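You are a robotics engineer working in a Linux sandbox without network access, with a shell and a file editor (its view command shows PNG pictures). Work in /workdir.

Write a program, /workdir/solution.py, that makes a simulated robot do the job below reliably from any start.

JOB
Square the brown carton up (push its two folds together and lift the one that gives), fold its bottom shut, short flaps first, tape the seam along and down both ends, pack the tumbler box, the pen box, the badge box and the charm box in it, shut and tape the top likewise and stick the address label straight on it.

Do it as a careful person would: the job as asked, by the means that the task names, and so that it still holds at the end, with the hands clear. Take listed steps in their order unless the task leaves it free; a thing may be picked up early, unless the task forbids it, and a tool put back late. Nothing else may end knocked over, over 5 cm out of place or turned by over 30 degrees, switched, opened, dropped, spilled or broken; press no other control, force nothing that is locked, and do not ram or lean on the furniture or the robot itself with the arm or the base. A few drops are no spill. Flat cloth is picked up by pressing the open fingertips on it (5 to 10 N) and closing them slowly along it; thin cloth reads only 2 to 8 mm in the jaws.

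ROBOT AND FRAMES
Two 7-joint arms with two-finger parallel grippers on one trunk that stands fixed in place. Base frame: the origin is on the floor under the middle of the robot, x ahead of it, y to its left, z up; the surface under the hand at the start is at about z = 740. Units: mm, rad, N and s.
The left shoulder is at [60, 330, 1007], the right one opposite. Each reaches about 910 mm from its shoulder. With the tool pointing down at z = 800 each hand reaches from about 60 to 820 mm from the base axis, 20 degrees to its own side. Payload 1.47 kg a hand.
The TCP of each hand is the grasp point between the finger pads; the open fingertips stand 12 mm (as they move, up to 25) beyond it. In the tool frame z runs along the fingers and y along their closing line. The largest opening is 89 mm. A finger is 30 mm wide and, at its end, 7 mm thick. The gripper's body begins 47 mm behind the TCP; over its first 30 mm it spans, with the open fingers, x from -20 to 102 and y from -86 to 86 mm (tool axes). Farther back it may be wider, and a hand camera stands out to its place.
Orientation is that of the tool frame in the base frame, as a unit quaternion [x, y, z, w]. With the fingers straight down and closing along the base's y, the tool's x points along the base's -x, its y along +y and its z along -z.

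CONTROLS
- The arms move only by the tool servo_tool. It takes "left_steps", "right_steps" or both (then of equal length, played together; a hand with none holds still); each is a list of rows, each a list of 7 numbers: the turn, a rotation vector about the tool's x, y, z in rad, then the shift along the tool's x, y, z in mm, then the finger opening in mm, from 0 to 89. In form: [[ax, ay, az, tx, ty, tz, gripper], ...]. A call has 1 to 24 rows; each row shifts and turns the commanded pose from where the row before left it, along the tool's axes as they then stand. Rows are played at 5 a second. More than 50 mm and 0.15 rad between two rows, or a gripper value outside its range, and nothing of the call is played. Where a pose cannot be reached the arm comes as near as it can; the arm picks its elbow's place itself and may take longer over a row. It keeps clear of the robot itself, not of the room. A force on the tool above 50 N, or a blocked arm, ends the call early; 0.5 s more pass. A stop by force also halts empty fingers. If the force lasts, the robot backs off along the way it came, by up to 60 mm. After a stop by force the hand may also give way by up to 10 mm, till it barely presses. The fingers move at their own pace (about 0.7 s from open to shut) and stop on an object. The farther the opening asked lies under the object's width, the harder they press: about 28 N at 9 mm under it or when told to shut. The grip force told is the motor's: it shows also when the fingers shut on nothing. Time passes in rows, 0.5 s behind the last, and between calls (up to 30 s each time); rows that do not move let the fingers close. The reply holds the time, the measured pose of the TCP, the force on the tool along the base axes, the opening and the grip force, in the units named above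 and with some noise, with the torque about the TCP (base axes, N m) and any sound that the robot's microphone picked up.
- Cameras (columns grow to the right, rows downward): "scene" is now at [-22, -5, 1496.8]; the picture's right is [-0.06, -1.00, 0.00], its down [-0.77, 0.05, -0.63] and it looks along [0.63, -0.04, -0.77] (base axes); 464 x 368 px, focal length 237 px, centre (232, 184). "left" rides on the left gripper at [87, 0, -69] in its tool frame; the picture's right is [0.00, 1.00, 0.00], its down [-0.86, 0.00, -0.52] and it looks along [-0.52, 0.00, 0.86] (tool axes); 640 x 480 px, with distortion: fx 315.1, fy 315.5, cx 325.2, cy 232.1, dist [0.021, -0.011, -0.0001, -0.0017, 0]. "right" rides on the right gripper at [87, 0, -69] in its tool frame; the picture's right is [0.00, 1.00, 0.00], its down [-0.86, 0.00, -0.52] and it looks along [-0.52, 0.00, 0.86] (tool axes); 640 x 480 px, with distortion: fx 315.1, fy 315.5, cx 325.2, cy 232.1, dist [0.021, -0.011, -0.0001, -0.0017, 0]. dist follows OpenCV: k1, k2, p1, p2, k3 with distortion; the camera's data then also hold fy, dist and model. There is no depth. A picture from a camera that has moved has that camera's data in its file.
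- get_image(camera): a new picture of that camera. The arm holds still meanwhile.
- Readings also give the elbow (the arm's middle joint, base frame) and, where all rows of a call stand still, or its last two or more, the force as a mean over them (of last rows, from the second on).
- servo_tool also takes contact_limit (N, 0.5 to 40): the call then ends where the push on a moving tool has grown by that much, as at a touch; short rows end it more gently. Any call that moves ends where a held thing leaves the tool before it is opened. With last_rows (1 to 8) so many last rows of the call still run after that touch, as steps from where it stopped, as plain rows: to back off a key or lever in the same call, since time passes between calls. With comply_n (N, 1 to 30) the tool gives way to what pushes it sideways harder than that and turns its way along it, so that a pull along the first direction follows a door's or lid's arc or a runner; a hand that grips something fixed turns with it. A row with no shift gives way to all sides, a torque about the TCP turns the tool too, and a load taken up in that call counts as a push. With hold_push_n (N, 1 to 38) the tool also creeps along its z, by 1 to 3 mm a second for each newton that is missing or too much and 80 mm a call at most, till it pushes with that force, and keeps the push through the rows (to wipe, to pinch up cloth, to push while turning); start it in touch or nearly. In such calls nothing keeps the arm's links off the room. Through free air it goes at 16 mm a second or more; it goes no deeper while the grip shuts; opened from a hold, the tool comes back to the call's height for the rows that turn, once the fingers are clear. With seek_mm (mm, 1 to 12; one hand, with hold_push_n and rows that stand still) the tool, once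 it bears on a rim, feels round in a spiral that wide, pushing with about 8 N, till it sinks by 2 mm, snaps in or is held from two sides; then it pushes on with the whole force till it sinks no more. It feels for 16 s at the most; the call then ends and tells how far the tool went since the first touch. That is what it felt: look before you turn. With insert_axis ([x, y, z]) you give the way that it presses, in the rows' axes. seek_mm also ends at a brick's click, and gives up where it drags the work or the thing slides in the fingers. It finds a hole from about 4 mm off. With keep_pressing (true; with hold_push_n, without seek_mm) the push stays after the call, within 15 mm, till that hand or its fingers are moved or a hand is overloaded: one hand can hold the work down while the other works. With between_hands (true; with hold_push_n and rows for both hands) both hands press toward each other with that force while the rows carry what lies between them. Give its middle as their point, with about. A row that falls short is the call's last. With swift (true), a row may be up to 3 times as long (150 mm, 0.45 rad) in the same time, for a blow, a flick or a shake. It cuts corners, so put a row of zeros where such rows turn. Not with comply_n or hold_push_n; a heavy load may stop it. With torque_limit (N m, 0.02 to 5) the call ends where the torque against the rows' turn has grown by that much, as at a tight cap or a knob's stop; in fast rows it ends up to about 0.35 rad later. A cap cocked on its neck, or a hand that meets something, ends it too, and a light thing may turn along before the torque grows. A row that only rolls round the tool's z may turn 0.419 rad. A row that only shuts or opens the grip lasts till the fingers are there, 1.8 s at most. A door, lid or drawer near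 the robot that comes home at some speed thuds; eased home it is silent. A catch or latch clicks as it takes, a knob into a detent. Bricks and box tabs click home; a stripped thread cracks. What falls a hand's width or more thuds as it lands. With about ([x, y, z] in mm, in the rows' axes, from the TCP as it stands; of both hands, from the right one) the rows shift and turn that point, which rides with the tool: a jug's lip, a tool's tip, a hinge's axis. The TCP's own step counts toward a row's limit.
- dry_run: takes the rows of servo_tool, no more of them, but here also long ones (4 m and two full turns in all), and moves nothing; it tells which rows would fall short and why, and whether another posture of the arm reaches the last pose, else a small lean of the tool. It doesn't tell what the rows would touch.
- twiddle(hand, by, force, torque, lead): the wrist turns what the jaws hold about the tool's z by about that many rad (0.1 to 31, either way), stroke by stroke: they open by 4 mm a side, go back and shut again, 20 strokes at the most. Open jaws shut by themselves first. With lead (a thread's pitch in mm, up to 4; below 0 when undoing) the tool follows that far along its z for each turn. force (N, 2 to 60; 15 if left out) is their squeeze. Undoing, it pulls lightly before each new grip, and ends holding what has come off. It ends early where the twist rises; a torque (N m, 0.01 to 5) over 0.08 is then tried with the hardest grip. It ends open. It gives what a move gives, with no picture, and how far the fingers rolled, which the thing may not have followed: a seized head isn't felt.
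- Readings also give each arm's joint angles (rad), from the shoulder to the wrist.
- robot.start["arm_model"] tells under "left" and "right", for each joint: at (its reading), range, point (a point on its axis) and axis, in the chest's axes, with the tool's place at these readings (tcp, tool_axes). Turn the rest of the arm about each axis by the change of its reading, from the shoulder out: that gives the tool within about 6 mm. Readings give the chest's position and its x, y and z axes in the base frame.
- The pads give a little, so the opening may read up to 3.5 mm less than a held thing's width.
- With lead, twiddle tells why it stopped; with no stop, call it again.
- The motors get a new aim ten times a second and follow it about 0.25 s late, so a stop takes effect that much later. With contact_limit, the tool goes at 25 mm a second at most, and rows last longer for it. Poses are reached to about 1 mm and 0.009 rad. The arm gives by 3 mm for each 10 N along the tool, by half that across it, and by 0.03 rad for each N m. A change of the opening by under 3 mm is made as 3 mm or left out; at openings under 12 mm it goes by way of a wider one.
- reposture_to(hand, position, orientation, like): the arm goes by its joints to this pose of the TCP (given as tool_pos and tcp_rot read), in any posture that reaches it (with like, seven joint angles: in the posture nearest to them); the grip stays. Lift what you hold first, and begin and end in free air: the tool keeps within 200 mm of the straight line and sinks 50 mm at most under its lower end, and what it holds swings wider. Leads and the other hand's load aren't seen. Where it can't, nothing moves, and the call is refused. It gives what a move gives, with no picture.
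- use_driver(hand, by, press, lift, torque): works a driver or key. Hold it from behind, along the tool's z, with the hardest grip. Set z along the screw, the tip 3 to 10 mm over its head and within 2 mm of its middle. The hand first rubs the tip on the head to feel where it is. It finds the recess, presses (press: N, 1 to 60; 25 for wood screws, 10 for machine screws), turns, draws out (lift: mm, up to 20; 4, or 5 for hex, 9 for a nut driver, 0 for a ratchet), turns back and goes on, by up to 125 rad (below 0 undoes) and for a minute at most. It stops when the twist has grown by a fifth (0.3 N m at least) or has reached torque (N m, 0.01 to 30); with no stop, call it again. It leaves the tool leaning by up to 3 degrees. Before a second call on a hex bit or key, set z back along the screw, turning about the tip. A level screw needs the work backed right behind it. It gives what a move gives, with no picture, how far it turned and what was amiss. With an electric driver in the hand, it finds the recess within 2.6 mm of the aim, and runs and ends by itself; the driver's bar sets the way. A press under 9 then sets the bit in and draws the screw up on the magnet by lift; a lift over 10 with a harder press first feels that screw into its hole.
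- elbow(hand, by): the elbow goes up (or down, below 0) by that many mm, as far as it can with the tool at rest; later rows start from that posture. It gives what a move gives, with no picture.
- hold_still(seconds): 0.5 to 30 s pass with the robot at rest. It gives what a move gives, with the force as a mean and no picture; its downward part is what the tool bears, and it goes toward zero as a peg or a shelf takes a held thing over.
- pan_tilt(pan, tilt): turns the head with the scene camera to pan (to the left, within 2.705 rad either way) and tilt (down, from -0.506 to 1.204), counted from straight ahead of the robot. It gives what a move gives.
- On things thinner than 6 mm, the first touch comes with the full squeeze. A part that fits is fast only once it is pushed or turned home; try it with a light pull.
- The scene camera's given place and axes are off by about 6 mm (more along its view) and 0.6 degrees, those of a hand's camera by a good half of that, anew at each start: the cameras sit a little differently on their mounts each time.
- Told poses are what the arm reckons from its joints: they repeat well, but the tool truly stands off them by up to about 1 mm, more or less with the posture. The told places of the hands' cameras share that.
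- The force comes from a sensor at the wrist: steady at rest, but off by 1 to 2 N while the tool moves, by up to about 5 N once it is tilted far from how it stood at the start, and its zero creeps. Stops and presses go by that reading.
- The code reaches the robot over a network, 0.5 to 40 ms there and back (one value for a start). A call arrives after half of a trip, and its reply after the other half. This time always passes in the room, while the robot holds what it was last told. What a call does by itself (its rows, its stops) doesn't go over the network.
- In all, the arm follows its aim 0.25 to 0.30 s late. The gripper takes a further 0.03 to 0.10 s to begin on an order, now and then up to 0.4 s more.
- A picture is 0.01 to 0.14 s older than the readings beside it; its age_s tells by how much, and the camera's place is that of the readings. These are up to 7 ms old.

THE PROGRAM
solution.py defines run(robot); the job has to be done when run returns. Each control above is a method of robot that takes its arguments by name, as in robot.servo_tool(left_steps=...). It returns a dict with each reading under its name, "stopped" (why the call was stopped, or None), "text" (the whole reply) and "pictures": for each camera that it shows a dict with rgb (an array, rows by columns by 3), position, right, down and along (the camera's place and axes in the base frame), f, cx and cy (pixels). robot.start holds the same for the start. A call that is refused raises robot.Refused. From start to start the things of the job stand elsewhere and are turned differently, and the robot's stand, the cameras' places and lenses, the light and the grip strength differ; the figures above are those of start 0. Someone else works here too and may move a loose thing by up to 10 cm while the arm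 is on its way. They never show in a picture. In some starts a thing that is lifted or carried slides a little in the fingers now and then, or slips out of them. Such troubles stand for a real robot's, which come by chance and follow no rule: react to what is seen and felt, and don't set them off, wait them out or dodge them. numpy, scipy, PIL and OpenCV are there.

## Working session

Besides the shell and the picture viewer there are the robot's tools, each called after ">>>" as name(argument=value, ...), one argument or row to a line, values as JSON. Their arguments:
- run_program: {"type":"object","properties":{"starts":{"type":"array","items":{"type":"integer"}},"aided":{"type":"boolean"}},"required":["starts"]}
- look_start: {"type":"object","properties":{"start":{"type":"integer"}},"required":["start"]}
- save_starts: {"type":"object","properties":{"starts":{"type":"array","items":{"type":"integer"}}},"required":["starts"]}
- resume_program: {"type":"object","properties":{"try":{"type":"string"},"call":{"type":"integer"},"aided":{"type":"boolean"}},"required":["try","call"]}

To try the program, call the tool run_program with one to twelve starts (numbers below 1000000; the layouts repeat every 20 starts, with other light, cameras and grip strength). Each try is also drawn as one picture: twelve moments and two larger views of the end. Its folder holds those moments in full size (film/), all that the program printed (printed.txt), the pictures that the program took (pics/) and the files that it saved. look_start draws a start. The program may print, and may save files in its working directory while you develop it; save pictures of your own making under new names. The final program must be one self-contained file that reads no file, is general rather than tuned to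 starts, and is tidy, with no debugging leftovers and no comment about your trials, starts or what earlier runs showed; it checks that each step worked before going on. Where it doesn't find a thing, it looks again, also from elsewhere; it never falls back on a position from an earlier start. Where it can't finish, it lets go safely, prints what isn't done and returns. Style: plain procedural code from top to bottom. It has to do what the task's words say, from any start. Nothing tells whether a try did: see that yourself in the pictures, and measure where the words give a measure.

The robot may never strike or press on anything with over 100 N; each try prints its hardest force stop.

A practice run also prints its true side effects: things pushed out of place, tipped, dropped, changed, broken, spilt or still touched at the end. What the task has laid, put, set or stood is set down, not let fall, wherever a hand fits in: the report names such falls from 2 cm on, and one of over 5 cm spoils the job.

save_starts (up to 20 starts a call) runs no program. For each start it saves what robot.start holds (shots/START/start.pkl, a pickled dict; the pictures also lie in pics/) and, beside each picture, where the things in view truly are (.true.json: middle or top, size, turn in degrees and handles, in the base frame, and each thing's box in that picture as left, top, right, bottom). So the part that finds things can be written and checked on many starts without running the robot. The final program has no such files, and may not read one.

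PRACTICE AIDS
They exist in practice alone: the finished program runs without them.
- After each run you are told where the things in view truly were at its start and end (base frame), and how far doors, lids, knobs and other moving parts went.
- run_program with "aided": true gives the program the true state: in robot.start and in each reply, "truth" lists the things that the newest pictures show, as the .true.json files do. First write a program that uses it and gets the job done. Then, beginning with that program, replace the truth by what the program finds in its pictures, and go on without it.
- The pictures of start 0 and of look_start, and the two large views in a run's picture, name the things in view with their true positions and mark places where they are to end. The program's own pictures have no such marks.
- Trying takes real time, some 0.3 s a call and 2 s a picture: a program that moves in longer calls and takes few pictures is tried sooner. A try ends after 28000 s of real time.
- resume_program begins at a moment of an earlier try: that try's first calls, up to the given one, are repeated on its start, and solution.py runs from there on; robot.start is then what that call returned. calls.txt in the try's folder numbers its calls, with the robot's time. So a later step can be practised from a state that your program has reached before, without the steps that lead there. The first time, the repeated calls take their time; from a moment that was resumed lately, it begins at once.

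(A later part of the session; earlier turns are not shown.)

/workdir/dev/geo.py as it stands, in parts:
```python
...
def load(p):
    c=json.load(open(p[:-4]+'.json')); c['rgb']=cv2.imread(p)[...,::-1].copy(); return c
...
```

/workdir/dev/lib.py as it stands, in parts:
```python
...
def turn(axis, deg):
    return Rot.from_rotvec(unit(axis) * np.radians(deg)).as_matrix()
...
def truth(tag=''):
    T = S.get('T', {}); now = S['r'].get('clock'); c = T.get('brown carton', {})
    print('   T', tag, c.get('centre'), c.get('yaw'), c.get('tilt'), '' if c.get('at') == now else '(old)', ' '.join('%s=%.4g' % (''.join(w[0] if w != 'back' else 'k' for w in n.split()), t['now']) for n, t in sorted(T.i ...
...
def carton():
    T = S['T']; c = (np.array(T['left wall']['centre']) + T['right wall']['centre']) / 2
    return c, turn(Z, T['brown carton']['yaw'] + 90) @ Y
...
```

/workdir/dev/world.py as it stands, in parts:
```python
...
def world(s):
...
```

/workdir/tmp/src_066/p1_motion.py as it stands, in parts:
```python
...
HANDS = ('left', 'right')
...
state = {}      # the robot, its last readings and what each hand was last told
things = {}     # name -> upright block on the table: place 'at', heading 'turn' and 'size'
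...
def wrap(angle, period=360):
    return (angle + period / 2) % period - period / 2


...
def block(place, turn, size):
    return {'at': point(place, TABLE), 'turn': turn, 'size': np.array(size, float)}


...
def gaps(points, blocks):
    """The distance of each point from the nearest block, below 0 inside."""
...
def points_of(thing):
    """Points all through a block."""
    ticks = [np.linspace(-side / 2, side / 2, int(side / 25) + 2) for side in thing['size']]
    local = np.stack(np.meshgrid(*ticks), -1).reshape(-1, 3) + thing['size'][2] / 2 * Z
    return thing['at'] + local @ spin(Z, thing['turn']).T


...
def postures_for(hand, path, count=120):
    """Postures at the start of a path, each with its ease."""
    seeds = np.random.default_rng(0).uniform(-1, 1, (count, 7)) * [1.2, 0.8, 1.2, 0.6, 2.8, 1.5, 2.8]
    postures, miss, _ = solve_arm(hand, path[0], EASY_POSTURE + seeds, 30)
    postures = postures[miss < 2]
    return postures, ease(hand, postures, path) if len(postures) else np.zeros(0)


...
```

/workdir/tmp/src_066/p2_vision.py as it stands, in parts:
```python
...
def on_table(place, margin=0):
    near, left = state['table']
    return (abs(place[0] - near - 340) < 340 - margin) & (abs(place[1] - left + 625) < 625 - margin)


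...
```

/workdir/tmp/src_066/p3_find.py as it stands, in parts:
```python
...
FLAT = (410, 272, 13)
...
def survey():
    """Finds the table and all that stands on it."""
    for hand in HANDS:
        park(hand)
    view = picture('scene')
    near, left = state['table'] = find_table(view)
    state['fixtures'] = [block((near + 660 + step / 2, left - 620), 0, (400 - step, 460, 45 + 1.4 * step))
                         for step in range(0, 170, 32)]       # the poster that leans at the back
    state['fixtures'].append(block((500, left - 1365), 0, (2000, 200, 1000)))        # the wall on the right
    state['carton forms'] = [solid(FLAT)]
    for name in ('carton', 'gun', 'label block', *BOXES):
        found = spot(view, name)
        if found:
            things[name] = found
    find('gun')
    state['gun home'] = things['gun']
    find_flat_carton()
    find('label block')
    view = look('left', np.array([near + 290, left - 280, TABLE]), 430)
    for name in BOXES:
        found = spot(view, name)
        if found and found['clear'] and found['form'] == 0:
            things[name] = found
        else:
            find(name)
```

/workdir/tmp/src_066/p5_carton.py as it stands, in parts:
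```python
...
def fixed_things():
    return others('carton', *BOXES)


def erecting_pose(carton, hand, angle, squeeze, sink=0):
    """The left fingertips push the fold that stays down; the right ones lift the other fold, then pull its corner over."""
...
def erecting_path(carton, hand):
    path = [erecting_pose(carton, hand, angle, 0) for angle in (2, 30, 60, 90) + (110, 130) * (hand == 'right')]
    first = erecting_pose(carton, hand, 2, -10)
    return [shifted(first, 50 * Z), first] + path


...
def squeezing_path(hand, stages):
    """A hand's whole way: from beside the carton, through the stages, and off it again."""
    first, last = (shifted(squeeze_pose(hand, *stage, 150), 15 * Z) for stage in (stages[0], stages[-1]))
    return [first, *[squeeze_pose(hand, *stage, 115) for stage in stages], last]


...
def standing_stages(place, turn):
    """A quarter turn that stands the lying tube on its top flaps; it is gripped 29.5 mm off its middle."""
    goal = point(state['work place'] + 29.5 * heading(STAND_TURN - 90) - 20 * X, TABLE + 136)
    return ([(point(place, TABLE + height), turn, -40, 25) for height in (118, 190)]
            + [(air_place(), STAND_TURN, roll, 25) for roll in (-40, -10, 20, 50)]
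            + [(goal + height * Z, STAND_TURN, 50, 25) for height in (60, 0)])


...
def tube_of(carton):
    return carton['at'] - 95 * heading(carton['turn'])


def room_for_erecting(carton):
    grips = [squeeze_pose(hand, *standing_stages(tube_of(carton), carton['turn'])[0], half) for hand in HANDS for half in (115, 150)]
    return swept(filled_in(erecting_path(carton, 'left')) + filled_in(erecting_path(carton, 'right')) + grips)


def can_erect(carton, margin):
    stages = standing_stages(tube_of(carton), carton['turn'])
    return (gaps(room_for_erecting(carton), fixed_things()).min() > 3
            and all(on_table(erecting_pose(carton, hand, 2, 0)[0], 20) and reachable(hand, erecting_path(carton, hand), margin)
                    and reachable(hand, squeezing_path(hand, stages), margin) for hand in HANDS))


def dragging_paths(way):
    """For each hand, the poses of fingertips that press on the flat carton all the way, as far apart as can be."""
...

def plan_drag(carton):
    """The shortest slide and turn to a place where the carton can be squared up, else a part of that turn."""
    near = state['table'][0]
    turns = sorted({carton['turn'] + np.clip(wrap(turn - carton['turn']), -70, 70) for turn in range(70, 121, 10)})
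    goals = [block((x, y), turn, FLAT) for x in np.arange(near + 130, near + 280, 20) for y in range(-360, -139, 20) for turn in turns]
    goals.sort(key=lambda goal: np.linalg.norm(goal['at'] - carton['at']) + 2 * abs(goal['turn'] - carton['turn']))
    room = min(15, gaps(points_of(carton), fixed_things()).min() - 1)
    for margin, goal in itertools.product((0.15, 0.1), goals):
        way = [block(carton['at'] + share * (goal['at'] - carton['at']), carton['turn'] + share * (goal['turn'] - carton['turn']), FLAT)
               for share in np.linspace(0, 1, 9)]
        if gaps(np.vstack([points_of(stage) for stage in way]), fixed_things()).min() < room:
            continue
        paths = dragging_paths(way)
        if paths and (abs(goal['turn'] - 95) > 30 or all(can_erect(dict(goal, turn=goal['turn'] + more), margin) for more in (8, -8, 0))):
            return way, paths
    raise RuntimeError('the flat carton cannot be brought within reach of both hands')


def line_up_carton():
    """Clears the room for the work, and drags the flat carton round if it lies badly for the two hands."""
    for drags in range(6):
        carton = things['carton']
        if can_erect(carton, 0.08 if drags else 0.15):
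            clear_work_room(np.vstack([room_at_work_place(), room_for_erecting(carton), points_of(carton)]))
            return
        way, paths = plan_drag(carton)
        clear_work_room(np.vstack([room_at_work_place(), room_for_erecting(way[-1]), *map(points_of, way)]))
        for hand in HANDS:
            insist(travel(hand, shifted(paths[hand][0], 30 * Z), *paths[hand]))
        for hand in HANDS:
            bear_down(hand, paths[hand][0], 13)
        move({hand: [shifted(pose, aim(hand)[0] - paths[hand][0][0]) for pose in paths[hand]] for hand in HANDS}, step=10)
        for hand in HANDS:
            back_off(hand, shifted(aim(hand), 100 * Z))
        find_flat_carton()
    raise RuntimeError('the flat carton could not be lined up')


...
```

```bash
cd /workdir; sed -n '/== lay_label/,/== rub_label/p' runs/067_start1011/log.txt | cut -c1-260; for d in runs/067_start*; do echo $d $(sed -n '/== stick_label/,$p' $d/log.txt | grep -c "STOP\|RESUMED\|RAISED") $(sed -n '/== stick_label/,$p' $d/log.txt | grep -c "== lay_label"); done
```

```text
999 == lay_label -1
1001 travel<park r [ 332 -580 1021] F[-0.3 -0.3 -0.4] w88.8  
1003 change_posture<change_posture l [ 536   73 1010] F[0.7 0.2 0.6] w0.4  
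1011 change_posture<change_posture l [ 474 -158  960] F[ 0.5 -0.3  1. ] w0.4  
1011 POSTURE left [ 1.   0.4 -0.2  2.5 -2.3  1.3  1.4] [ 1.2  0.4 -0.7  1.9 -1.4 -0.5 -0.2] 
1014 lay_label<stick_label l [ 473 -157  876] F[0.5 0.3 0.5] w0.4  
1018 travel<lay_label r [ 531 -250  951] F[-0.3 -0.4 -0.8] w14.4  
1020 lay_label<stick_label r [ 530 -249  886] F[-0.5 -0.5 -0.9] w14.4  
1020 == bear_down right 12
1021 bear_down<lay_label r [ 530 -248  873] F[-2.3  0.3 10.5] w14.4  
1021    -> bear_down 2.6
1022 lay_label<stick_label l [ 474 -158  879] F[0.9 0.2 0.8] w10.0  
1025 lay_label<stick_label l [ 447 -115  879] F[0.5 0.1 0.4] w10.0  
1027 back_off<lay_label l [ 448 -115  959] F[ 0.4 -0.1 -0.4] w10.0  
1029 back_off<lay_label r [ 531 -249  948] F[-0.3 -0.7 -0.8] w14.4  
1029 TRUTH label {'name': 'address label', 'centre': [504.0, -202.0, 845.0], 'size': [76.0, 114.0, 0.0], 'yaw': -148.0, 'tilt': 0, 'foot_top_z': [844.0, 845.0]}
1029 TRUTH label {'name': 'label block', 'centre': [600.0, 75.0, 785.0], 'size': [120.0, 80.0, 90.0], 'yaw': -90.0, 'tilt': 0, 'foot_top_z': [740.0, 830.0]}
1029 TRUTH label {'name': 'address label', 'centre': [504.0, -202.0, 845.0], 'size': [76.0, 114.0, 0.0], 'yaw': -148.0, 'tilt': 0, 'foot_top_z': [844.0, 845.0]}
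1029 TRUTH label {'name': 'label block', 'centre': [600.0, 75.0, 785.0], 'size': [120.0, 80.0, 90.0], 'yaw': -90.0, 'tilt': 0, 'foot_top_z': [740.0, 830.0]}
1030 change_posture<change_posture l [ 448 -116 1010] F[0.5 0.  0.2] w10.0  
1034 change_posture<change_posture l [ 330  460 1020] F[0.6 0.2 0.4] w10.0  
1034 POSTURE left [ 1.3  0.3 -0.8  2.  -1.6 -0.5 -0.1] [ 0.5 -1.3 -0.7  2.7 -0.8  1.4 -0.9] 
1038 travel<look r [ 423 -243 1026] F[-0.4 -0.7 -0.7] w88.8  
1038 LABEL v41 {'at': array([ 502.6, -201.4,  740. ]), 'turn': np.float64(121.67682769600455), 'shape': 0, 'sum': 10787.895174438401, 'whole': np.True_, 'seen': np.float32(0.8939654)} {'name': 'address label', 'centre': [504.0, -202.0, 845.0], 'size': [76.0, 1
1038 == rub_label
runs/067_start1008 1 1
runs/067_start1011 0 1
runs/067_start177 0 1
runs/067_start202 0 1
runs/067_start204 0 1
runs/067_start205 0 0
runs/067_start207 0 1
runs/067_start208 0 1
runs/067_start209 0 1
runs/067_start210 1 1
runs/067_start211 0 1
runs/067_start219 0 1
```

```bash
cd /workdir; cat dev/fake.py; sed -n 200,245p src/p5_carton.py; sed -n '/== stick_label/,$p' runs/067_start1008/log.txt runs/067_start210/log.txt | grep "STOP\|RESUMED\|RAISED" | cut -c1-250 | head; sed -n '/== stick_label/,$p' runs/067_start210/log.txt | grep "STOP\|RESUMED\|RAISED" | cut -c1-250
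```

```text
exec(open('world.py').read())
import copy, traceback
REAL = dict(globals())
class Kin:
    class Refused(Exception): pass
    def __init__(s, start):
        s.start = start; s.q = {h: np.array(start[h + '_joint angles'], float)[None] for h in HANDS}; s.w = {h: 89 for h in HANDS}; s.t = 0; s.cmd = {}
    def reply(s):
        r = {'stopped': None, 'text': '', 'clock': s.t}
        for h in HANDS:
            p, a, j, _ = arm_chain(h, s.q[h])
            r.update({h + '_tool_pos': p[0], h + '_tcp_rot': Rotation.from_matrix(a[0]).as_quat(), h + '_joint angles': s.q[h][0], h + '_elbow': j[0, 3],
                      h + '_contact_force': np.zeros(3), h + '_width': s.w[h], h + '_finger_force': 20})
        return r
    def servo_tool(s, left_steps=None, right_steps=None, **k):
        for h, rows in (('left', left_steps), ('right', right_steps)):
            if not rows: continue
            assert len(rows) <= 24
            p, a, _, _ = arm_chain(h, s.q[h]); p, a = p[0], a[0]
            for r in rows:
                assert np.linalg.norm(r[:3]) <= 0.15 and np.linalg.norm(r[3:6]) <= 50 and 0 <= r[6] <= 89, r
                p = p + a @ r[3:6]; a = a @ Rotation.from_rotvec(r[:3]).as_matrix(); s.w[h] = r[6]
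                s.q[h], miss, _ = solve_arm(h, (p, a), s.q[h], 4)
        s.t += 0.2 * len(left_steps or right_steps) + 0.6
        return s.reply()
    def elbow(s, hand, by): return s.reply()
    def dry_run(s, **k):
        rows = list(k.values())[0]; r = np.array(rows); assert 0 < len(rows) <= 24 and np.linalg.norm(r[:, :3], axis=1).sum() < 12 and np.linalg.norm(r[:, 3:6], axis=1).sum() < 3900
        return {"text": ""}
    def hold_still(s, seconds): s.t += seconds; return s.reply()
    def reposture_to(s, hand, position, like, orientation): s.q[hand] = np.array(like)[None]; s.t += 4; print('P' + hand[0], end=' '); return s.reply()
_move = move
def move(paths, *a, **k):
    r = _move(paths, *a, **k)
    if r: print('[%s: %s]' % ('<'.join(f.name for f in traceback.extract_stack()[-2:-6:-1] if f.name != 'go'), r), end=' ')
    return r
_cp = change_posture
def change_posture(*a):
    n = len(a[2]); r = _cp(*a)
    if len(a[2]) == n: r0, r = r, 'no posture'
    else: r0 = r
    if r and 'no posture' in r: print('[%s: %s]' % ('<'.join(f.name for f in traceback.extract_stack()[-3:-6:-1]), r), end=' ')
    if r and 'no posture' in r and os.environ.get('V'):
        hand, path, _ = a; print('\n  at', aim(hand)[0], reading(hand, 'joint angles'), 'clear now %.0f' % clearance([aim(hand)], others(), state['load'][hand]), 'to', path[0][0], len(path))
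        height = max(TABLE + max(170, things['carton']['size'][2]) + 100, TABLE + 100 + np.linalg.norm(np.reshape(state['load'][hand], (-1, 3)), axis=1).max(initial=0))
        print('  path alone %.2f' % max(postures_for(hand, path, 200)[1], default=-9))
        for entry in [raised(hand, path[0], height), raised(hand, (np.array([380, 400 * SIDE[hand], height]), *path[0][1:]), height)]:
            q, sc = postures_for(hand, way_over(hand, entry, path[0]) + path[1:]); print('  entry', entry[0], len(q), (sc > 0.05).sum(), 'best %.2f' % max(sc, default=-9), 'swing', sorted(round(swing_room(hand, x)) for x in q[sc > 0.05])[-4:])
    return r0
def picture(c): return None
def spot(view, name): return dict(copy.deepcopy(things[name]), clear=True, form=0) if name != 'carton' else dict(things[name], size=np.array(state['carton forms'][0][0], float), clear=True, form=0)
def find_flat_carton():
    if 'goal' in state: things['carton'] = state.pop('goal')
    state['carton forms'] = [solid(FLAT)]; find('carton')
_pd = plan_drag
def plan_drag(c): w, p = _pd(c); state['goal'] = w[-1]; print('drag', end=' '); return w, p
def holds(h, w): return True
def has_gun(): return True
_sl = swing_like
def swing_like(*a):
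    r = _sl(*a)
    if not r: print('[no room<%s]' % sys._getframe(1).f_code.co_name, reading(a[0], 'joint angles'), aim(a[0])[0].round(), [round(swing_room(a[0], solve_arm(a[0], shifted(a[1], h * Z), a[2][None], 30)[0][0])) for h in (0, 100, 200)], end=' ')
    return r
def push_on(*a): return PUSH if sys._getframe(1).f_code.co_name == 'roll' else 0
def tape_share(*a): return 1
def sample(*a): return np.array([99])
def coloured(*a): return 0
def match(view, name, shapes, at, turns): return dict(at=at, turn=turns[0], seen=1, shape=0)
def bear_down(h, pose, n): go(h, pose); return 0
def lower(h, pose): go(h, pose); return 0
def force(h):
    n = sys._getframe(1).f_code.co_name, sys._getframe(2).f_code.co_name
    return -5 * heading(things['carton']['turn']) if 'raise_fold' in n else 10 * SIDE[h] * Y if 'turn_carton' in n else np.zeros(3)
def survey():
    [park(h) for h in HANDS]; state['gun home'] = things['gun']
def check_tape_runs(): pass
_tre = touch_right_end
def touch_right_end(top): _tre(top); return 0
def label_on_carton(): look('right', in_carton(0, 0, UPRIGHT), 280); return dict(at=in_carton(0, 41, TABLE), turn=things['carton']['turn'])
_carry = carry
def carry(name, hand, *a): print('%s:%s' % (hand[0], name[:3]), *([a[0], a[1]['at'][:2], round(a[1]['turn'])] if os.environ.get('B') else []), end=' '); return _carry(name, hand, *a)
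_begin = begin
FAKE = dict(globals())
for s in map(int, sys.argv[1:]):
    DROOP = 12 * (s % 2); begin = _begin
    globals().update({n: REAL[n] for n in ('picture', 'spot', 'sample', 'coloured', 'match')}); world(s); globals().update({n: FAKE[n] for n in ('picture', 'spot', 'sample', 'coloured', 'match')}); t0 = time.time(); k = Kin(state['robot'].start); state['robot'] = k; state['readings'].update(k.reply()); state['aim'] = {h: (*measured(h)[:2], 89) for h in HANDS}
    for key in ('gun home', 'roller at', 'goal', 'carton held'): state.pop(key, None)
    def begin(r): pass
    print(s, end=': '); run(k); print('   sim %.0f cpu %.0f' % (k.t, time.time() - t0), flush=True)
            find_flat_carton()
    else:
        raise RuntimeError('the carton did not open')
    along = heading(carton['turn'])
    things['carton'] = block(tube_of(carton), carton['turn'], (LENGTH, 272, WIDTH))
    go('right', erecting_pose(carton, 'right', 90, 3, 3))
    back_off('left', shifted(aim('left'), 10 * along + 25 * Z), shifted(aim('left'), 110 * along + 200 * Z))
    go('right', *[erecting_pose(carton, 'right', angle, 1, 3) for angle in (100, 110, 120, 129)], step=10)
    wait(15)       # the creases take a set while they are bent past square
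    go('right', *[erecting_pose(carton, 'right', angle, -2, -2) for angle in range(120, 69, -10)], step=12)
    back_off('right', shifted(aim('right'), 60 * Z - 50 * along))
    state['carton forms'] = [lying_form(angle) for angle in (85, 50, 10)]
    view, (sizes, shapes) = find('carton'), zip(*state['carton forms'])
    found = match(view, 'carton', shapes, things['carton']['at'], [carton['turn']])
    if found['shape']:
        raise RuntimeError('the carton did not stay square')
    things['carton'] = block(found['at'], found['turn'], sizes[0])


def persist(step, *arguments):
    """Runs a step on the carton. If it fails with the carton standing, looks at it anew and runs the step again."""
    for attempts_left in (2, 1, 0):
        try:
            return step(*arguments)
        except RuntimeError as trouble:
            if not attempts_left or state.get('carton held'):
                raise
            print('A step is tried again: %s.' % trouble)
        for hand in HANDS:
            back_off(hand, shifted(aim(hand), 100 * Z))
        find_carton()


def turn_carton(stages_from, form):
    """Squeezes the carton between both hands, carries it through the stages and sets it down."""
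    def pose_of(hand, stage, half=115, height=0):
        return shifted(squeeze_pose(hand, *stage, half), height * Z)
    stages = stages_from(things['carton']['at'], things['carton']['turn'])
    for hand in HANDS:
        insist(travel(hand, *squeezing_path(hand, stages)))
    stopped = both(pose_of, (stages[0], 140)) or both(pose_of, (stages[0],), step=4)
    if stopped or min(SIDE[hand] * force(hand) @ heading(stages[0][1]) for hand in HANDS) < 7:
        release_carton()
        raise RuntimeError('the hands found no hold on the carton')
    state['carton held'] = True
    insist(both(pose_of, *[(stage,) for stage in stages[1:-1]], (stages[-1], 115, 18), step=20, twist=5))
1144 RESUMED ['left'] stopped in row 2 (left hand): the held thing left the tool; the comman [ 0.1  0.2 -0.4]
55 lower<carry l [381 121 767] F[ 0.  -0.6  0.3] w31.7  STOP stopped in row 10 (left hand): the force on the tool changed by as much as was asked; the commanded pose now l
149 turn_carton<persist l [550 -38 891] F[ 0.   2.9 -0.4] w44.7 r [ 555 -340  892] F[-0.8 -1.4  1.4] w44.5  STOP stopped in row 7 (left hand): the force on the tool changed by as much as was asked; the commanded pose now li
164 turn_carton<persist l [455 -61 892] F[-0.9  1.7  0. ] w43.9 r [ 605 -325  897] F[-0.7 -1.3  0.3] w43.9  STOP stopped in row 9 (left hand): the force on the tool changed by as much as was asked; the commanded pose now li
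338 RESUMED ['left'] stopped in row 12 (right hand): the force on the tool changed by as mu [-2.   4.6  8.4]
340 touch_right_end<run_tape r [ 680 -464  974] F[ 1.8  0.8 -3.8] w22.1 g27 | l [ 499.2 -120.2  948.9] F[-1.8  2.1 27. ] T[-1.2 -0.3  0.7]  STOP stopped in row 12 (right hand): the force on the tool changed by as much as was asked; the commanded pose
367 RESUMED ['right'] stopped in row 3 (left hand): the held thing left the tool; the comman [ 1.7  1.4 -2.8]
368 RESUMED ['left'] None [ 0.7  0.1 -0.7]
425 RESUMED ['left'] stopped in row 12 (right hand): the force on the tool changed by as mu [ 1.  -0.1  2.6]
426 lower<lay_gun_down r [ 547 -562  772] F[ 1.9  1.1 -1.4] w22.1 g27  STOP stopped in row 12 (right hand): the force on the tool changed by as much as was asked; the commanded pose now 
1100 change_posture<change_posture l [676 125 981] F[ 1.1 -0.3 -0.9] w0.5  STOP the left arm fell short
```

```bash
cd /workdir; cat dev/world.py; sed -n '/== stick_label/,/== rub_label/p' runs/067_start210/log.txt | cut -c1-330 | grep -v TRUTH; grep -B14 -A12 "no hold" runs/067_start1008/log.txt | cut -c1-220 | head -40; cat > dev/pd.py <<'E'
exec(open('world.py').read())
import base64
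world(5)
d, t, f = pickle.load(open('/workdir/runs/067_start205/at0035_choose_work_place.pkl', 'rb'))
state.update(d); state['fixtures'] = f; things.update(t); carton = things['carton']
print(state['table'], {k: (v['at'][:2], round(v['turn'])) for k, v in things.items()})
near = state['table'][0]
turns = sorted({carton['turn'] + np.clip(wrap(turn - carton['turn']), -70, 70) for turn in range(70, 121, 10)})
goals = [block((x, y), turn, FLAT) for x in np.arange(near + 130, near + 280, 20) for y in range(-360, -139, 20) for turn in turns]
goals.sort(key=lambda goal: np.linalg.norm(goal['at'] - carton['at']) + 2 * abs(goal['turn'] - carton['turn']))
room = min(15, gaps(points_of(carton), fixed_things()).min() - 1); print('room', room)
def why(c):
    st = standing_stages(tube_of(c), c['turn'])
    return '%.0f ' % gaps(room_for_erecting(c), fixed_things()).min() + ' '.join('%s%d %.2f %.2f' % (h[0], on_table(erecting_pose(c, h, 2, 0)[0], 20), max(postures_for(h, erecting_path(c, h), 60)[1], default=0), max(postures_for(h, squeezing_path(h, st), 60)[1], default=0)) for h in HANDS)
print('now', why(carton))
for goal in goals:
    way = [block(carton['at'] + share * (goal['at'] - carton['at']), carton['turn'] + share * (goal['turn'] - carton['turn']), FLAT) for share in np.linspace(0, 1, 9)]
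    if gaps(np.vstack([points_of(stage) for stage in way]), fixed_things()).min() < room: continue
    print(goal['at'][:2], round(goal['turn']), bool(dragging_paths(way)), ' | '.join(why(dict(goal, turn=goal['turn'] + m)) for m in (8, -8, 0)))
E
cd dev; time python3 pd.py | head -50
```

```text
exec(open('off.py').read())
def world(s):
    v = load(s); T = truth(s); near, left = state['table']
    for h in HANDS: state['readings'][h + '_tool_pos'] = [330, 520 * SIDE[h] - 60, 1020]
    state['fixtures'] = [block((near + 660 + step / 2, left - 620), 0, (400 - step, 460, 45 + 1.4 * step)) for step in range(0, 170, 32)]
    for n in BOXES: things[n] = dict(block(T[n]['centre'], T[n]['yaw'], BOXES[n]), form=0)
    c = T.get('brown carton'); things['carton'] = block(np.array(c['centre']) + 85 * heading(c['yaw']), c['yaw'] + 180, FLAT) if c else spot(v, 'carton')
    if not c: things['carton']['turn'] = 90 + wrap(things['carton']['turn'] - 90, 180)
    c = T.get('address label') or T['label block']; things['label block'] = block(c['centre'], c['yaw'] + 90, (117, 104, 92))
    things['gun'] = block((678, -653), -4, (310, 126, 60)) if s == 3 else spot(v, 'gun')
    if s == 9: things['gun'] = block((570, -680), 0, (310, 126, 60))
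    state['fixtures'].append(block((500, left - 1410), 0, (2000, 200, 1000))); state['gun home'] = things['gun']
1063 == stick_label
1063 == take_label
1065 change_posture<change_posture l [ 458   64 1009] F[ 0.9 -0.2 -1. ] w88.9  
1069 change_posture<change_posture l [624 145 974] F[ 0.8 -1.  -1.2] w88.9  
1069 POSTURE left [-1.2  1.4  1.3  2.5 -0.5  0.2 -1.2] [ 0.3  0.1 -0.   2.4  0.1 -0.2 -0.1] 
1069 SPOT v51 label block [741.  104.3] 162.3 form 0 clear true [740.0, 105.0, 785.0] -107.0
1072 take_posture<take_label l [ 624  145 1020] F[ 1.3 -0.3 -1.1] w88.9  
1076 SWING left [ 0.4  0.  -0.1  2.3 -0.  -0.   0. ] [ 0.6  0.  -0.2  2.4 -3.   0.8  1.6] True
1088 change_posture<change_posture l [629 141 832] F[ 1.1  0.2 -0.5] w24.4  
1088 POSTURE left [ 0.6  0.  -0.2  2.4 -3.   0.8  1.6] [ 2.1 -1.5 -2.   2.3  2.7  1.   0.4] 
1091 take_label<stick_label l [676 125 831] F[ 0.9 -0.1 -1.1] w24.4  
1092 set_jaws<take_label l [676 125 831] F[ 0.8  0.2 -0.9] w0.5  
1095 take_label<stick_label l [676 124 880] F[ 1.5  0.2 -0.7] w0.5  
1095 == lay_label -1
1098 travel<park r [ 334 -578 1023] F[ 1.1 -0.1 -0.5] w88.9  
1100 change_posture<change_posture l [676 125 981] F[ 1.1 -0.3 -0.9] w0.5  STOP the left arm fell short
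1100    joints [[2.11, -1.55, -1.63, 2.19, 3.06, 0.85, 0.09]] [array([ 677.2,  124.7, 1010. ])] 35]
1111 change_posture<change_posture l [ 535 -120  961] F[ 1.7  0.3 -0.8] w0.5  
1111 POSTURE left [ 2.2 -1.5 -1.9  2.1  2.8  0.9  0.4] [ 3.  -0.5 -2.2  2.1 -0.1 -0.1 -1.9] 
1111 CANNOT left ease -7.95 [3.01, -0.47, -2.24, 2.13, -0.12, -0.14, -1.94] 2 every row is in reach
1112 change_posture<change_posture l [ 535 -120 1010] F[ 1.2 -0.1 -1. ] w0.5  
1121 change_posture<change_posture l [ 534 -120  957] F[ 0.9 -0.4 -1.1] w0.5  
1121 POSTURE left [ 3.  -0.5 -2.2  2.1 -0.1 -0.1 -1.9] [ 1.2  0.6 -0.9  1.7 -1.4 -0.8 -0.1] 
1123 lay_label<stick_label l [ 534 -119  876] F[-0.6  1.6  2.6] w0.5  
1126 travel<lay_label r [ 593 -209  951] F[-1.9  0.   0.9] w13.3  
1128 lay_label<stick_label r [ 592 -209  886] F[-1.7  0.2  0.1] w13.3  
1128 == bear_down right 12
1129 bear_down<lay_label r [ 593 -209  873] F[-2.6  0.8  8.1] w13.3  
1130 bear_down<lay_label r [ 593 -209  873] F[-2.9  0.1 11.9] w13.5  
1130    -> bear_down 2.4
1131 lay_label<stick_label l [ 534 -121  877] F[ 1.  -0.1 -1. ] w9.9  
1134 lay_label<stick_label l [509 -78 877] F[ 1.3 -0.3 -1. ] w9.9  
1135 back_off<lay_label l [510 -79 957] F[ 1.1 -0.3 -1.1] w9.9  
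1137 back_off<lay_label r [ 593 -209  945] F[-1.8  0.1  0.2] w13.3  
1138 change_posture<change_posture l [ 509  -78 1008] F[ 1.  -0.3 -1. ] w9.9  
1143 change_posture<change_posture l [ 330  460 1020] F[ 0.8  0.1 -1.2] w9.9  
1143 POSTURE left [ 1.2  0.5 -0.9  1.9 -1.6 -0.8 -0.1] [ 0.5 -1.3 -0.7  2.7 -0.8  1.3 -0.9] 
1146 travel<look r [ 486 -205 1026] F[ 1.1  0.2 -0.5] w88.9  
1146 LABEL v52 {'at': array([ 570.8, -169.1,  740. ]), 'turn': np.float64(121.01580477512603), 'shape': 0, 'sum': 11873.481442564243, 'whole': np.True_, 'seen': np.float32(0.98270845)} {'name': 'address label', 'centre': [570.0, -169.0, 845.0], 'size': [76.0, 114.0, 0.0], 'yaw': -149.0, 'tilt': 0, 'foot_top_z': [844.0, 845.0]}
1146 == rub_label
130 turn_carton<persist l [479 -83 867] F[-0.4 14.4  1.6] w45.6 r [ 478 -383  866] F[  2.  -14.1  -0.6] w45.0  
132 RESUMED ['left', 'right'] stopped in row 4 (left hand): the held thing left the tool; the comman [-0.1  3.8 -0.6] [ 0.7 -4.6 -0.9]
140 turn_carton<persist l [530 -48 900] F[ 0.2 18.5  2.3] w45.6 r [ 535 -349  900] F[  1.  -20.3  -0.5] w45.9  
140 turn_carton<persist l [530 -48 900] F[ 0.2 18.5  2.3] w45.6 r [ 535 -349  900] F[  1.  -20.3  -0.5] w45.9  
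141 turn_carton<persist l [531 -48 899] F[-0.4  2.9  0.2] w44.0 r [ 535 -350  897] F[ 0.8 -3.7 -0.9] w44.3  STOP stopped in row 4 (left hand): the force on the tool changed by as much as was asked; the commanded pose now
142 release_carton<turn_carton l [530 -35 899] F[ 0.1 -0.3  0.1] w44.0 r [ 536 -363  898] F[ 0.7 -0.8 -0.9] w44.3  
144 release_carton<turn_carton l [530 -13 900] F[ 0.2 -0.2 -0.3] w44.0 r [ 536 -385  898] F[ 0.6 -0.8 -0.4] w44.3  
144 == turn_carton
146 travel<turn_carton l [484 -24 906] F[ 0.2 -0.1 -0.2] w44.0  
148 travel<turn_carton r [ 496 -374  907] F[ 0.5 -0.5 -0.6] w44.3  
149 turn_carton<persist l [484 -35 892] F[ 0.1  0.2 -0.1] w44.0 r [ 496 -364  892] F[ 0.8 -0.5 -0.8] w44.3  
151 turn_carton<persist l [486 -56 891] F[-0.2  6.9  0.2] w45.6 r [ 496 -345  892] F[ 1.3 -7.7 -1.8] w46.5  
152 release_carton<turn_carton l [484 -46 892] F[ 0.2 -0.2 -0.4] w44.0 r [ 496 -353  892] F[ 0.8 -0.5 -1.1] w44.3  
153 release_carton<turn_carton l [483 -24 892] F[-0.2 -0.4 -0.5] w44.0 r [ 496 -376  892] F[ 0.7 -0.4 -0.5] w44.3  
153 RAISED turn_carton RuntimeError('the hands found no hold on the carton') 
155 back_off<persist l [483 -24 991] F[-0.3 -0.1 -0.6] w44.0  
157 back_off<persist r [ 496 -375  992] F[ 0.5  0.  -0.7] w44.3  
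160 travel<park l [ 329  460 1022] F[-0.3 -0.2  0.1] w44.0  
164 travel<look r [ 441 -213 1224] F[ 0.4 -0.4 -0.4] w88.7  
164 SPOT v10 carton [ 395.8 -195.3] 90.4 form 0 clear true [ 402. -203.  876.] 90.0 kbf=0 ktf=1 kw=88 fbf=0 lbf=-0 lw=92 rbf=0 rw=92
166 travel<look r [ 348 -213 1223] F[ 0.8  0.  -0.5] w88.7  
166 SPOT v11 carton [ 396.3 -196.8] 90.6 form 0 clear true [ 402. -203.  876.] 90.0 kbf=0 kw=88 fbf=0 ftf=1 lbf=-0 lw=92 rbf=0 rw=92
166 == turn_carton
169 travel<turn_carton l [394 -22 906] F[ 0.2 -0.3  0. ] w44.0  
173 travel<turn_carton r [ 399 -371  906] F[ 0.5 -0.3 -0.6] w45.3  
174 turn_carton<persist l [394 -31 891] F[-0.1 -0.5 -0.5] w44.0 r [ 398 -361  892] F[ 0.6 -0.5 -0.9] w45.3  
176 turn_carton<persist l [398 -48 891] F[-1.2 20.   3.8] w45.6 r [ 401 -348  892] F[  1.6 -20.   -1. ] w46.8  
(np.float64(200.0), np.float64(476.0)) {'tumbler box': (array([503.1, 336.8]), -20), 'pen box': (array([405.7, 217.8]), 21), 'badge box': (array([622. ,  57.2]), 1), 'charm box': (array([676.1, 204.1]), 3), 'carton': (array([ 405.8, -154.1]), 62), 'label block': (array([571.2, 184.7]), 192), 'gun': (array([ 483.2, -436.8]), 35)}
room 5.536454346361085
now 32 l1 0.50 0.35 r1 0.24 0.07
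[ 370. -160.] 70 True 30 l1 0.50 0.47 r1 0.32 0.36 | 55 l1 0.50 0.46 r1 0.12 0.08 | 48 l1 0.50 0.48 r1 0.23 0.22
[ 370. -140.] 70 True 31 l1 0.50 0.47 r1 0.32 0.31 | 37 l1 0.50 0.42 r1 0.11 0.02 | 38 l1 0.50 0.47 r1 0.22 0.16
[ 350. -160.] 70 True 40 l1 0.50 0.47 r1 0.26 0.35 | 64 l1 0.50 0.42 r1 0.04 0.09 | 64 l1 0.50 0.47 r1 0.16 0.22
[ 350. -140.] 70 True 43 l1 0.50 0.46 r1 0.25 0.29 | 47 l1 0.50 0.46 r1 0.03 0.02 | 55 l1 0.50 0.47 r1 0.15 0.15
[ 350. -180.] 70 True 38 l1 0.50 0.40 r1 0.28 0.41 | 82 l1 0.50 0.47 r1 0.06 0.15 | 62 l1 0.50 0.42 r1 0.17 0.28
[ 350. -200.] 70 True 42 l1 0.50 0.33 r1 0.30 0.45 | 83 l1 0.50 0.40 r1 0.08 0.20 | 65 l1 0.50 0.38 r1 0.19 0.32
[ 330. -160.] 70 True 56 l1 0.50 0.45 r1 0.20 0.33 | 73 l1 0.50 0.47 r1 -0.30 0.10 | 82 l1 0.50 0.46 r1 0.08 0.21
[ 330. -140.] 70 True 59 l1 0.50 0.42 r1 0.19 0.28 | 57 l1 0.50 0.47 r1 -0.55 0.04 | 74 l1 0.50 0.46 r1 0.07 0.15
[ 330. -180.] 70 False 53 l1 0.50 0.38 r1 0.21 0.39 | 91 l1 0.50 0.45 r1 0.01 0.15 | 81 l1 0.50 0.42 r1 0.10 0.26
[ 330. -200.] 70 False 56 l1 0.50 0.31 r1 0.23 0.43 | 94 l1 0.50 0.41 r1 0.01 0.20 | 75 l1 0.50 0.37 r1 0.13 0.31
[ 330. -160.] 80 False 30 l1 0.50 0.28 r1 0.32 0.50 | 75 l1 0.50 0.46 r1 0.11 0.24 | 50 l1 0.50 0.43 r1 0.22 0.37
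[ 330. -140.] 80 False 33 l1 0.50 0.32 r1 0.32 0.44 | 80 l1 0.50 0.48 r1 0.10 0.18 | 53 l1 0.50 0.38 r1 0.21 0.31
[ 330. -180.] 80 False 30 l1 0.50 0.22 r1 0.34 0.50 | 73 l1 0.50 0.44 r1 0.13 0.29 | 47 l1 0.50 0.36 r1 0.24 0.42
[ 330. -220.] 70 False 42 l1 0.50 0.47 r1 0.26 0.47 | 80 l1 0.50 0.44 r1 0.04 0.24 | 62 l1 0.50 0.39 r1 0.16 0.36
[ 330. -240.] 70 False 22 l1 0.50 0.48 r1 0.29 0.49 | 70 l1 0.50 0.45 r1 0.08 0.29 | 47 l1 0.50 0.45 r1 0.19 0.39
real	0m17.154s
user	0m17.194s
sys	0m0.072s
```

```bash
cd /workdir; python3 - <<'E'
p='src/p5_carton.py'; s=open(p).read()
old=s[s.index("def plan_drag"):s.index("def line_up_carton")]
new='''def plan_drag(carton):
    """The shortest slide and turn to a place where the carton can be squared up, else a part of that turn.

    A place that still serves when the drag ends some degrees off goes first.
    """
    near = state['table'][0]
    turns = sorted({carton['turn'] + np.clip(wrap(turn - carton['turn']), -70, 70) for turn in (70, 75, 80, 90, 100, 110, 120)})
    goals = [block((x, y), turn, FLAT) for x in np.arange(near + 130, near + 280, 20) for y in range(-360, -139, 20) for turn in turns]
    goals.sort(key=lambda goal: np.linalg.norm(goal['at'] - carton['at']) + 2 * abs(goal['turn'] - carton['turn']))
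    room = min(15, gaps(points_of(carton), fixed_things()).min() - 1)
    for (margin, errors), goal in itertools.product(((0.15, (8, -8, 0)), (0.1, (8, -8, 0)), (0.1, (3, -3)), (0.08, (0,))), goals):
        way = [block(carton['at'] + share * (goal['at'] - carton['at']), carton['turn'] + share * (goal['turn'] - carton['turn']), FLAT)
               for share in np.linspace(0, 1, 9)]
        if gaps(np.vstack([points_of(stage) for stage in way]), fixed_things()).min() < room:
            continue
        paths = dragging_paths(way)
        if paths and (abs(goal['turn'] - 95) > 30 or all(can_erect(dict(goal, turn=goal['turn'] + error), margin) for error in errors)):
            return way, paths
    raise RuntimeError('the flat carton cannot be brought within reach of both hands')


'''
s=s.replace(old,new); open(p,'w').write(s)
p='dev/world.py'; s=open(p).read()
s=s.replace("left - 1410","left - 1365")
s=s.replace("; state['gun home'] = things['gun']\n", """
    if s >= 20:
        g = np.random.default_rng(s)
        for n, t in things.items(): t['at'] = t['at'] + np.r_[g.normal(0, 4.5, 2), 0]; t['turn'] += g.normal(0, 0.8)
    state['gun home'] = things['gun']
""")
s=s.replace("v = load(s); T = truth(s); near, left = state['table']","v = load(s); T = truth(s % 20); near, left = state['table'] = np.array(state['table']) + (s >= 20) * np.random.default_rng(s + 999).normal(0, 6, 2)")
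s=s.replace("if s == 3 ","if s % 20 == 3 ").replace("if s == 9:","if s % 20 == 9:")
open(p,'w').write(s)
E
cat dev/world.py | tail -12; nproc; cat > dev/many.sh <<'E'
#!/bin/bash
# usage: many.sh first last
cd /workdir/dev; export OMP_NUM_THREADS=1
(python3 fake.py $(seq $1 2 $2) > ../tmp/f0.txt 2>&1 & python3 fake.py $(seq $(($1+1)) 2 $2) > ../tmp/f1.txt 2>&1; wait)
cat ../tmp/f0.txt ../tmp/f1.txt | grep -v "^   sim" | sed 's/The carton is packed, taped and labelled./OK/; s/Not done.*//; s/the \(left\|right\) arm/\1/g; s/change_posture/cp/g; s/P[lr] //g' > ../tmp/many.txt
grep -c OK ../tmp/many.txt; grep -v "OK$" ../tmp/many.txt | cut -c1-400
E
chmod +x dev/many.sh; (dev/many.sh 20 119 > tmp/many_out.txt 2>&1 &) ; cat src/p4_boxes.py
```

```text
    state['fixtures'] = [block((near + 660 + step / 2, left - 620), 0, (400 - step, 460, 45 + 1.4 * step)) for step in range(0, 170, 32)]
    for n in BOXES: things[n] = dict(block(T[n]['centre'], T[n]['yaw'], BOXES[n]), form=0)
    c = T.get('brown carton'); things['carton'] = block(np.array(c['centre']) + 85 * heading(c['yaw']), c['yaw'] + 180, FLAT) if c else spot(v, 'carton')
    if not c: things['carton']['turn'] = 90 + wrap(things['carton']['turn'] - 90, 180)
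    c = T.get('address label') or T['label block']; things['label block'] = block(c['centre'], c['yaw'] + 90, (117, 104, 92))
    things['gun'] = block((678, -653), -4, (310, 126, 60)) if s % 20 == 3 else spot(v, 'gun')
    if s % 20 == 9: things['gun'] = block((570, -680), 0, (310, 126, 60))
    state['fixtures'].append(block((500, left - 1365), 0, (2000, 200, 1000)))
    if s >= 20:
        g = np.random.default_rng(s)
        for n, t in things.items(): t['at'] = t['at'] + np.r_[g.normal(0, 4.5, 2), 0]; t['turn'] += g.normal(0, 0.8)
    state['gun home'] = things['gun']
2


# ---------------------------------------------------------------- carrying boxes

SQUEEZE = 4     # how far the jaws are told to shut beyond a box's width; more would dent the tumbler box


def grip_on(box, grasp, wider=0):
    """A grasp is the camera's side from the box's heading, the lean and the shift toward that side."""
    side, lean, shift = grasp
    toward = heading(box['turn'] + side)
    axes = frame(-Z * cos(lean) - toward * sin(lean), toward)
    width = box['size'][int(side % 180 == 0)]
    tips = box['at'] + shift * toward + (max(4, box['size'][2] - 32) + 15 * abs(sin(lean))) * Z
    return opened(tips_at(tips, axes, width), min(89, width + wider))


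def over(pose, height=110):
    return shifted(pose, -height * pose[1][:, 2])


def grasps_of(box):
    for side in (0, 180, 90, 270):
        length, width = box['size'][:2] if side % 180 == 0 else box['size'][1::-1]
        if width < 75:
            for shift in (0, -30, 30, -55, 55) if length > 100 else (0,):
                for lean in (0, -15, 15, -30, -42):
                    yield side, lean, shift


def grip_room(hand, name, box, grasp):
    """The clearance of a grasp from all other things, less a margin for each touch at this box; 0 if it is beyond the arm."""
    pose = grip_on(box, grasp, 22)
    if not 300 < max(stretch(hand, pose), stretch(hand, over(pose))) < 700:
        return 0
    return clearance([over(pose, height) for height in (0, 25, 50, 80, 110)], others(name)) - 4 * state['touches'].count(name)


def grip_path(box, grasp):
    return [over(grip_on(box, grasp, 22)), grip_on(box, grasp, 22)]


def packing_grasp(name, box, room):
    """The handiest grasp for the right hand with that much room, or None.

    In the carton the camera has to point inward, and the hand has to lean away from the end wall.
    """
    lean, handy = (0, 70) if box['size'][0] > 100 else (15, -15)
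    sides = (0, 180, 90, 270) if box['size'][0] == box['size'][1] else (0, 180)
    for grasp in [(side, lean, 0) for side in sorted(sides, key=lambda side: abs(wrap(box['turn'] + side - handy)))]:
        if grip_room('right', name, box, grasp) > room and reachable('right', grip_path(box, grasp), 0.08 + room / 100):
            return grasp
    return None


def is_free(name, goal):
    body, (near, left) = points_of(goal), state['table']
    return body[:, 0].min() > near + 20 and body[:, 1].max() < left - 20 and gaps(body, others(name)).min() > 25


def hemmed_in(name, box):
    """Whether the carton, once it stands at the work place, would keep both hands from gripping a box."""
    carton = [block(state['work place'], WORK_TURN, (LENGTH, WIDTH, 188))]
    return gaps(points_of(box), carton).min() < 75 and not any(
        grip_room(hand, name, box, grasp) > 10 and clearance(filled_in(grip_path(box, grasp)), carton) > 10
        for hand in HANDS for grasp in grasps_of(box))


def plan_move(name, *rooms):
    """A hand, a grasp (at the box's middle if possible) and a free place outside the room for the work, or None.

    At that place the right hand has one of these rooms to take the box for packing; a room of 0 waives that.
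    """
    box, (near, left) = things[name], state['table']
    options = [(min(15, grip_room(hand, name, box, grasp)), hand, grasp) for hand in HANDS for grasp in grasps_of(box)]
    options.sort(key=lambda option: abs(option[2][1]) / 10 + abs(option[2][2]) / 20 - option[0])
    goals = [block((x, y), turn, box['size']) for x in np.arange(near + 60, near + 430, 30)
             for y in np.arange(-150, left - 60, 30) for turn in range(0, 180, 30)]
    goals = [goal for goal in goals if is_free(name, goal) and gaps(state['work room'], [goal]).min() > 20]
    goals.sort(key=lambda goal: abs(np.linalg.norm((goal['at'] - shoulder('right'))[:2]) - 560))
    for centred in (True, False):
        grips = [(hand, grasp) for room, hand, grasp in options if room > 5 and centred == (grasp[2] == 0)]
        grips = [(hand, grasp) for hand, grasp in grips[:10] if reachable(hand, grip_path(box, grasp))]
        for room, goal, (hand, grasp) in itertools.product(rooms, goals, grips):
            if (grip_room(hand, name, goal, grasp) > 10 and (not room or packing_grasp(name, goal, room))
                    and not hemmed_in(name, goal) and reachable(hand, grip_path(goal, grasp))):
                return hand, grasp, goal
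    return None


def ways_out(name):
    """The shifts that bring a box which cannot be gripped to a place where it can."""
    box = things[name]
    room = min(8, gaps(points_of(box), others(name)).min() - 1)
    for shift in [distance * heading(toward) for distance in (40, 80, 120, 160, 200) for toward in range(60, 301, 15)]:
        goal = dict(box, at=box['at'] + shift)
        if (is_free(name, goal) and gaps(points_of(box) + np.linspace(0, shift, 9)[:, None], others(name)).min() >= room
                and max(grip_room(hand, name, goal, grasp) for hand in HANDS for grasp in grasps_of(goal)) >= 18):
            yield shift


def slide(name, shifts, newtons):
    """Presses the fingertips on top of a thing and draws it by the first of these shifts that a hand can make."""
    thing = things[name]
    for shift in shifts:
        options = []
        for hand, lean, aside, camera in itertools.product(HANDS, (15, 30, 45, 0), (0, -35, 35, -70, 70), (0, 90, -90)):
            outward = bearing(thing['at'] - shoulder(hand)) + aside
            axes = frame(heading(outward) * sin(lean) - Z * cos(lean), heading(outward + camera))
            first = tips_on(thing['at'] + thing['size'][2] * Z, Z, axes, 0)
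            path = [shifted(first, 30 * Z), first, shifted(first, shift)]
            if max(stretch(hand, pose) for pose in path) < 700:
                options.append((clearance(filled_in(path), others(name)), hand, path))
        for room, hand, path in sorted(options, key=lambda option: -min(option[0], 25))[:4]:
            if room > 6 and reachable(hand, path):
                make_way(hand, *path)
                insist(travel(hand, *path))
                bear_down(hand, path[1], newtons)
                go(hand, shifted(aim(hand), shift), step=8)
                back_off(hand, shifted(aim(hand), 30 * Z))
                things[name] = dict(thing, at=thing['at'] + shift)
                return
    raise RuntimeError('the %s cannot be reached or has no free place' % name)


def seize(hand, name, grasp, onward):
    """Takes a box after a last look at it. False if it was not there or did not stay in the jaws."""
    box = things[name]
    make_way(hand, grip_on(box, grasp), *onward)
    insist(travel(hand, *grip_path(box, grasp)))
    found = spot(picture(hand), name)
    if not found or found['form'] != box['form'] or np.linalg.norm(found['at'] - box['at']) > 15:
        return False
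    period = 90 if box['size'][0] == box['size'][1] else 180
    if found['clear']:
        box.update(at=found['at'], turn=box['turn'] + wrap(found['turn'] - box['turn'], period))
    grip, width = grip_on(box, grasp, 22), grip_on(box, grasp)[2]
    if go(hand, over(grip), over(grip, 25 + box['size'][2] / 2), step=25) or go(hand, grip, contact_limit=8):
        state['touches'].append(name)
    else:
        set_jaws(hand, width - SQUEEZE)
        grip = opened(grip, width - SQUEEZE)
        if holds(hand, width) and not go(hand, over(grip, 20), step=7) and not go(hand, over(grip)) and holds(hand, width):
            state['load'][hand] = (points_of(things.pop(name)) - grip[0]) @ grip[1]
            return True
    set_jaws(hand, min(89, width + 22))
    back_off(hand, over(aim(hand)))
    return False


def holds(hand, width):
    return abs(reading(hand, 'width') + 1 - width) < 5 and reading(hand, 'finger_force') > 4


def lower(hand, pose):
    """Lowers what the hand holds till it stands. Gives how far above the pose that was."""
    if not go(hand, shifted(pose, 12 * Z), contact_limit=5):
        go(hand, shifted(pose, -36 * Z), step=1.5, contact_limit=4)
    return measured(hand)[0][2] - pose[0][2]


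def release(hand, opening):
    set_jaws(hand, min(89, opening))
    state['load'][hand] = ()


def carry(name, hand, grasp, goal, entry, slack):
    """Carries a box to a place, which it comes down to from the height entry.

    If it is stopped more than slack above that place, it goes back to where it stood.
    """
    source, width = things[name], grip_on(goal, grasp)[2]
    place = grip_on(goal, grasp, -SQUEEZE)
    above = shifted(place, (entry - goal['at'][2]) * Z)
    if not seize(hand, name, grasp, [above]):
        return
    if (travel(hand, above, place) or not holds(hand, width) or lower(hand, place) > slack) and holds(hand, width):
        back_off(hand, raised(hand, aim(hand), above[0][2]))
        goal, place = source, grip_on(source, grasp, -SQUEEZE)
        above = shifted(place, 70 * Z)
        insist(travel(hand, above, place))
        lower(hand, place)
    release(hand, width + 9)
    back_off(hand, shifted(aim(hand), max(0, above[0][2] + 40 - aim(hand)[0][2]) * Z))
    things[name] = dict(goal, form=source['form'])


def move_aside(name):
    plan = plan_move(name, 16, 7) or plan_move(name, 0)
    if plan:
        carry(name, *plan, TABLE + 70, 18)
    else:
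        slide(name, ways_out(name), 7)
    find(name)


def make_room_for(name):
    """Moves another box out of a place where the right hand could take this one."""
    work_room = state['work room']
    for other in [other for other in BOXES if other in things and other != name]:
        box = things.pop(other)
        plan = plan_move(name, 16, 7)
        things[other] = box
        if plan:
            state['work room'] = np.vstack([work_room, points_of(dict(plan[2], size=plan[2]['size'] + 50 * Y))])
            move_aside(other)
            state['work room'] = work_room
            return


def lay_flat(name):
    """Takes a box that stands on end by its top and tips it over a bottom edge; if there is no room, moves it."""
    box = things[name]
    for hand, side in itertools.product(HANDS, (90, 270, 0, 180)):
        grasp, way = (side, 45, 0), -heading(box['turn'] + side)
        depth, width = box['size'][:2] if side % 180 == 0 else box['size'][1::-1]
        edge, (place, axes, opening) = box['at'] + way * depth / 2, grip_on(box, grasp, -SQUEEZE)
        turns = [spin(np.cross(Z, way), angle) for angle in range(0, 91, 15)]
        arc = [(edge + turn @ (place - edge), turn @ axes, opening) for turn in turns]
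        path = [opened(pose, width + 22) for pose in (over(arc[0]), *arc, over(arc[-1]))]
        goal = block(edge + way * box['size'][2] / 2, bearing(way), (box['size'][2], width, depth))
        if is_free(name, goal) and clearance(path, others(name)) > 10 and reachable(hand, path):
            make_way(hand, *path)
            insist(travel(hand, *path))
            if not go(hand, path[1], contact_limit=8):
                set_jaws(hand, opening)
                go(hand, *arc, step=10, twist=4)
            set_jaws(hand, width + 22)
            back_off(hand, over(aim(hand)))
            things[name] = goal
            return find(name)
    return move_aside(name)


def clear_work_room(points):
    """Moves the boxes that stand in the room which the next steps need."""
    state['work room'] = points[points[:, 2] < TABLE + 90]
    for _ in range(10):
        in_the_way = [name for name in BOXES if gaps(state['work room'], [things[name]]).min() < 8 or hemmed_in(name, things[name])]
        if not in_the_way:
            return
        move_aside(in_the_way[0])
    raise RuntimeError('the boxes could not be moved out of the way')


# ---------------------------------------------------------------- packing

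def in_carton(along, across, height):
    """A point from the carton's middle: along its seam, across it away from the robot, and at a height."""
    carton = things['carton']
    return point(carton['at'] + along * heading(carton['turn']) + across * heading(carton['turn'] - 90), height)


def push_to_near_wall():
    """Slides the tumbler box from the middle of the carton to its near wall, which makes room for the others."""
    along, across = heading(things['carton']['turn']), heading(things['carton']['turn'] - 90)
    path = [tips_at(in_carton(-33, place, height), frame(-Z * cos(tilt) + across * sin(tilt), along), 0)
            for place, height, tilt in ((52, 960, 20), (52, 810, 20), (52, 785, 20), (42, 782, 14), (34, 778, 6),
                                        (26, 772, 0), (15, 770, -5), (0, 770, -8), (-17, 770, -8), (-8, 775, -4), (0, 980, 0))]
    insist(travel('right', *path))
    if not go('right', path[1], step=15) and not go('right', path[2], contact_limit=6):
        go('right', *path[3:-2], step=5, contact_limit=10)
        back_off('right', path[-2])
    back_off('right', shifted(aim('right'), (1005 - aim('right')[0][2]) * Z))


def inside(name):
    """Whether a box shows within the carton's walls, seen from above."""
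    view = look('right', in_carton(0, 0, TABLE + 187), 260)
    floor = np.array([[in_carton(along, across, TABLE + 40) for along in range(-120, 121, 4)] for across in range(-84, 85, 4)])
    return 16 * sample(view, coloured(view, name), floor).sum() > 500


def pack(name, along, height):
    """Sets a box down in the carton; the long ones go to its right end and the small ones to its left."""
    across = {'tumbler box': -4, 'pen box': 12}.get(name, 0)
    for _ in range(8):
        box = things[name]
        if box['size'][2] > 60:
            lay_flat(name)
            continue
        grasp = packing_grasp(name, box, 7)
        if grasp is None:
            if not plan_move(name, 7):
                make_room_for(name)
            move_aside(name)
            continue
        goal = dict(box, at=in_carton(along, across, height), turn=things['carton']['turn'] - 180 * (along > 0) - grasp[0])
        carry(name, 'right', grasp, goal, TABLE + 220, TABLE + 102 - height - box['size'][2])
        if inside(name):
            return things.pop(name)
        things[name] = box
        find_carton()
        find(name)
    raise RuntimeError('the %s could not be packed' % name)


def pack_boxes():
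    floor = TABLE + 7
    state['work room'] = points_of(dict(things['carton'], size=things['carton']['size'] + 20))
    pack('tumbler box', -33, floor)
    push_to_near_wall()
    pack('pen box', -33, floor)
    badge = pack('badge box', 82, floor)
    pack('charm box', 74, floor + badge['size'][2])
    find_carton()
```

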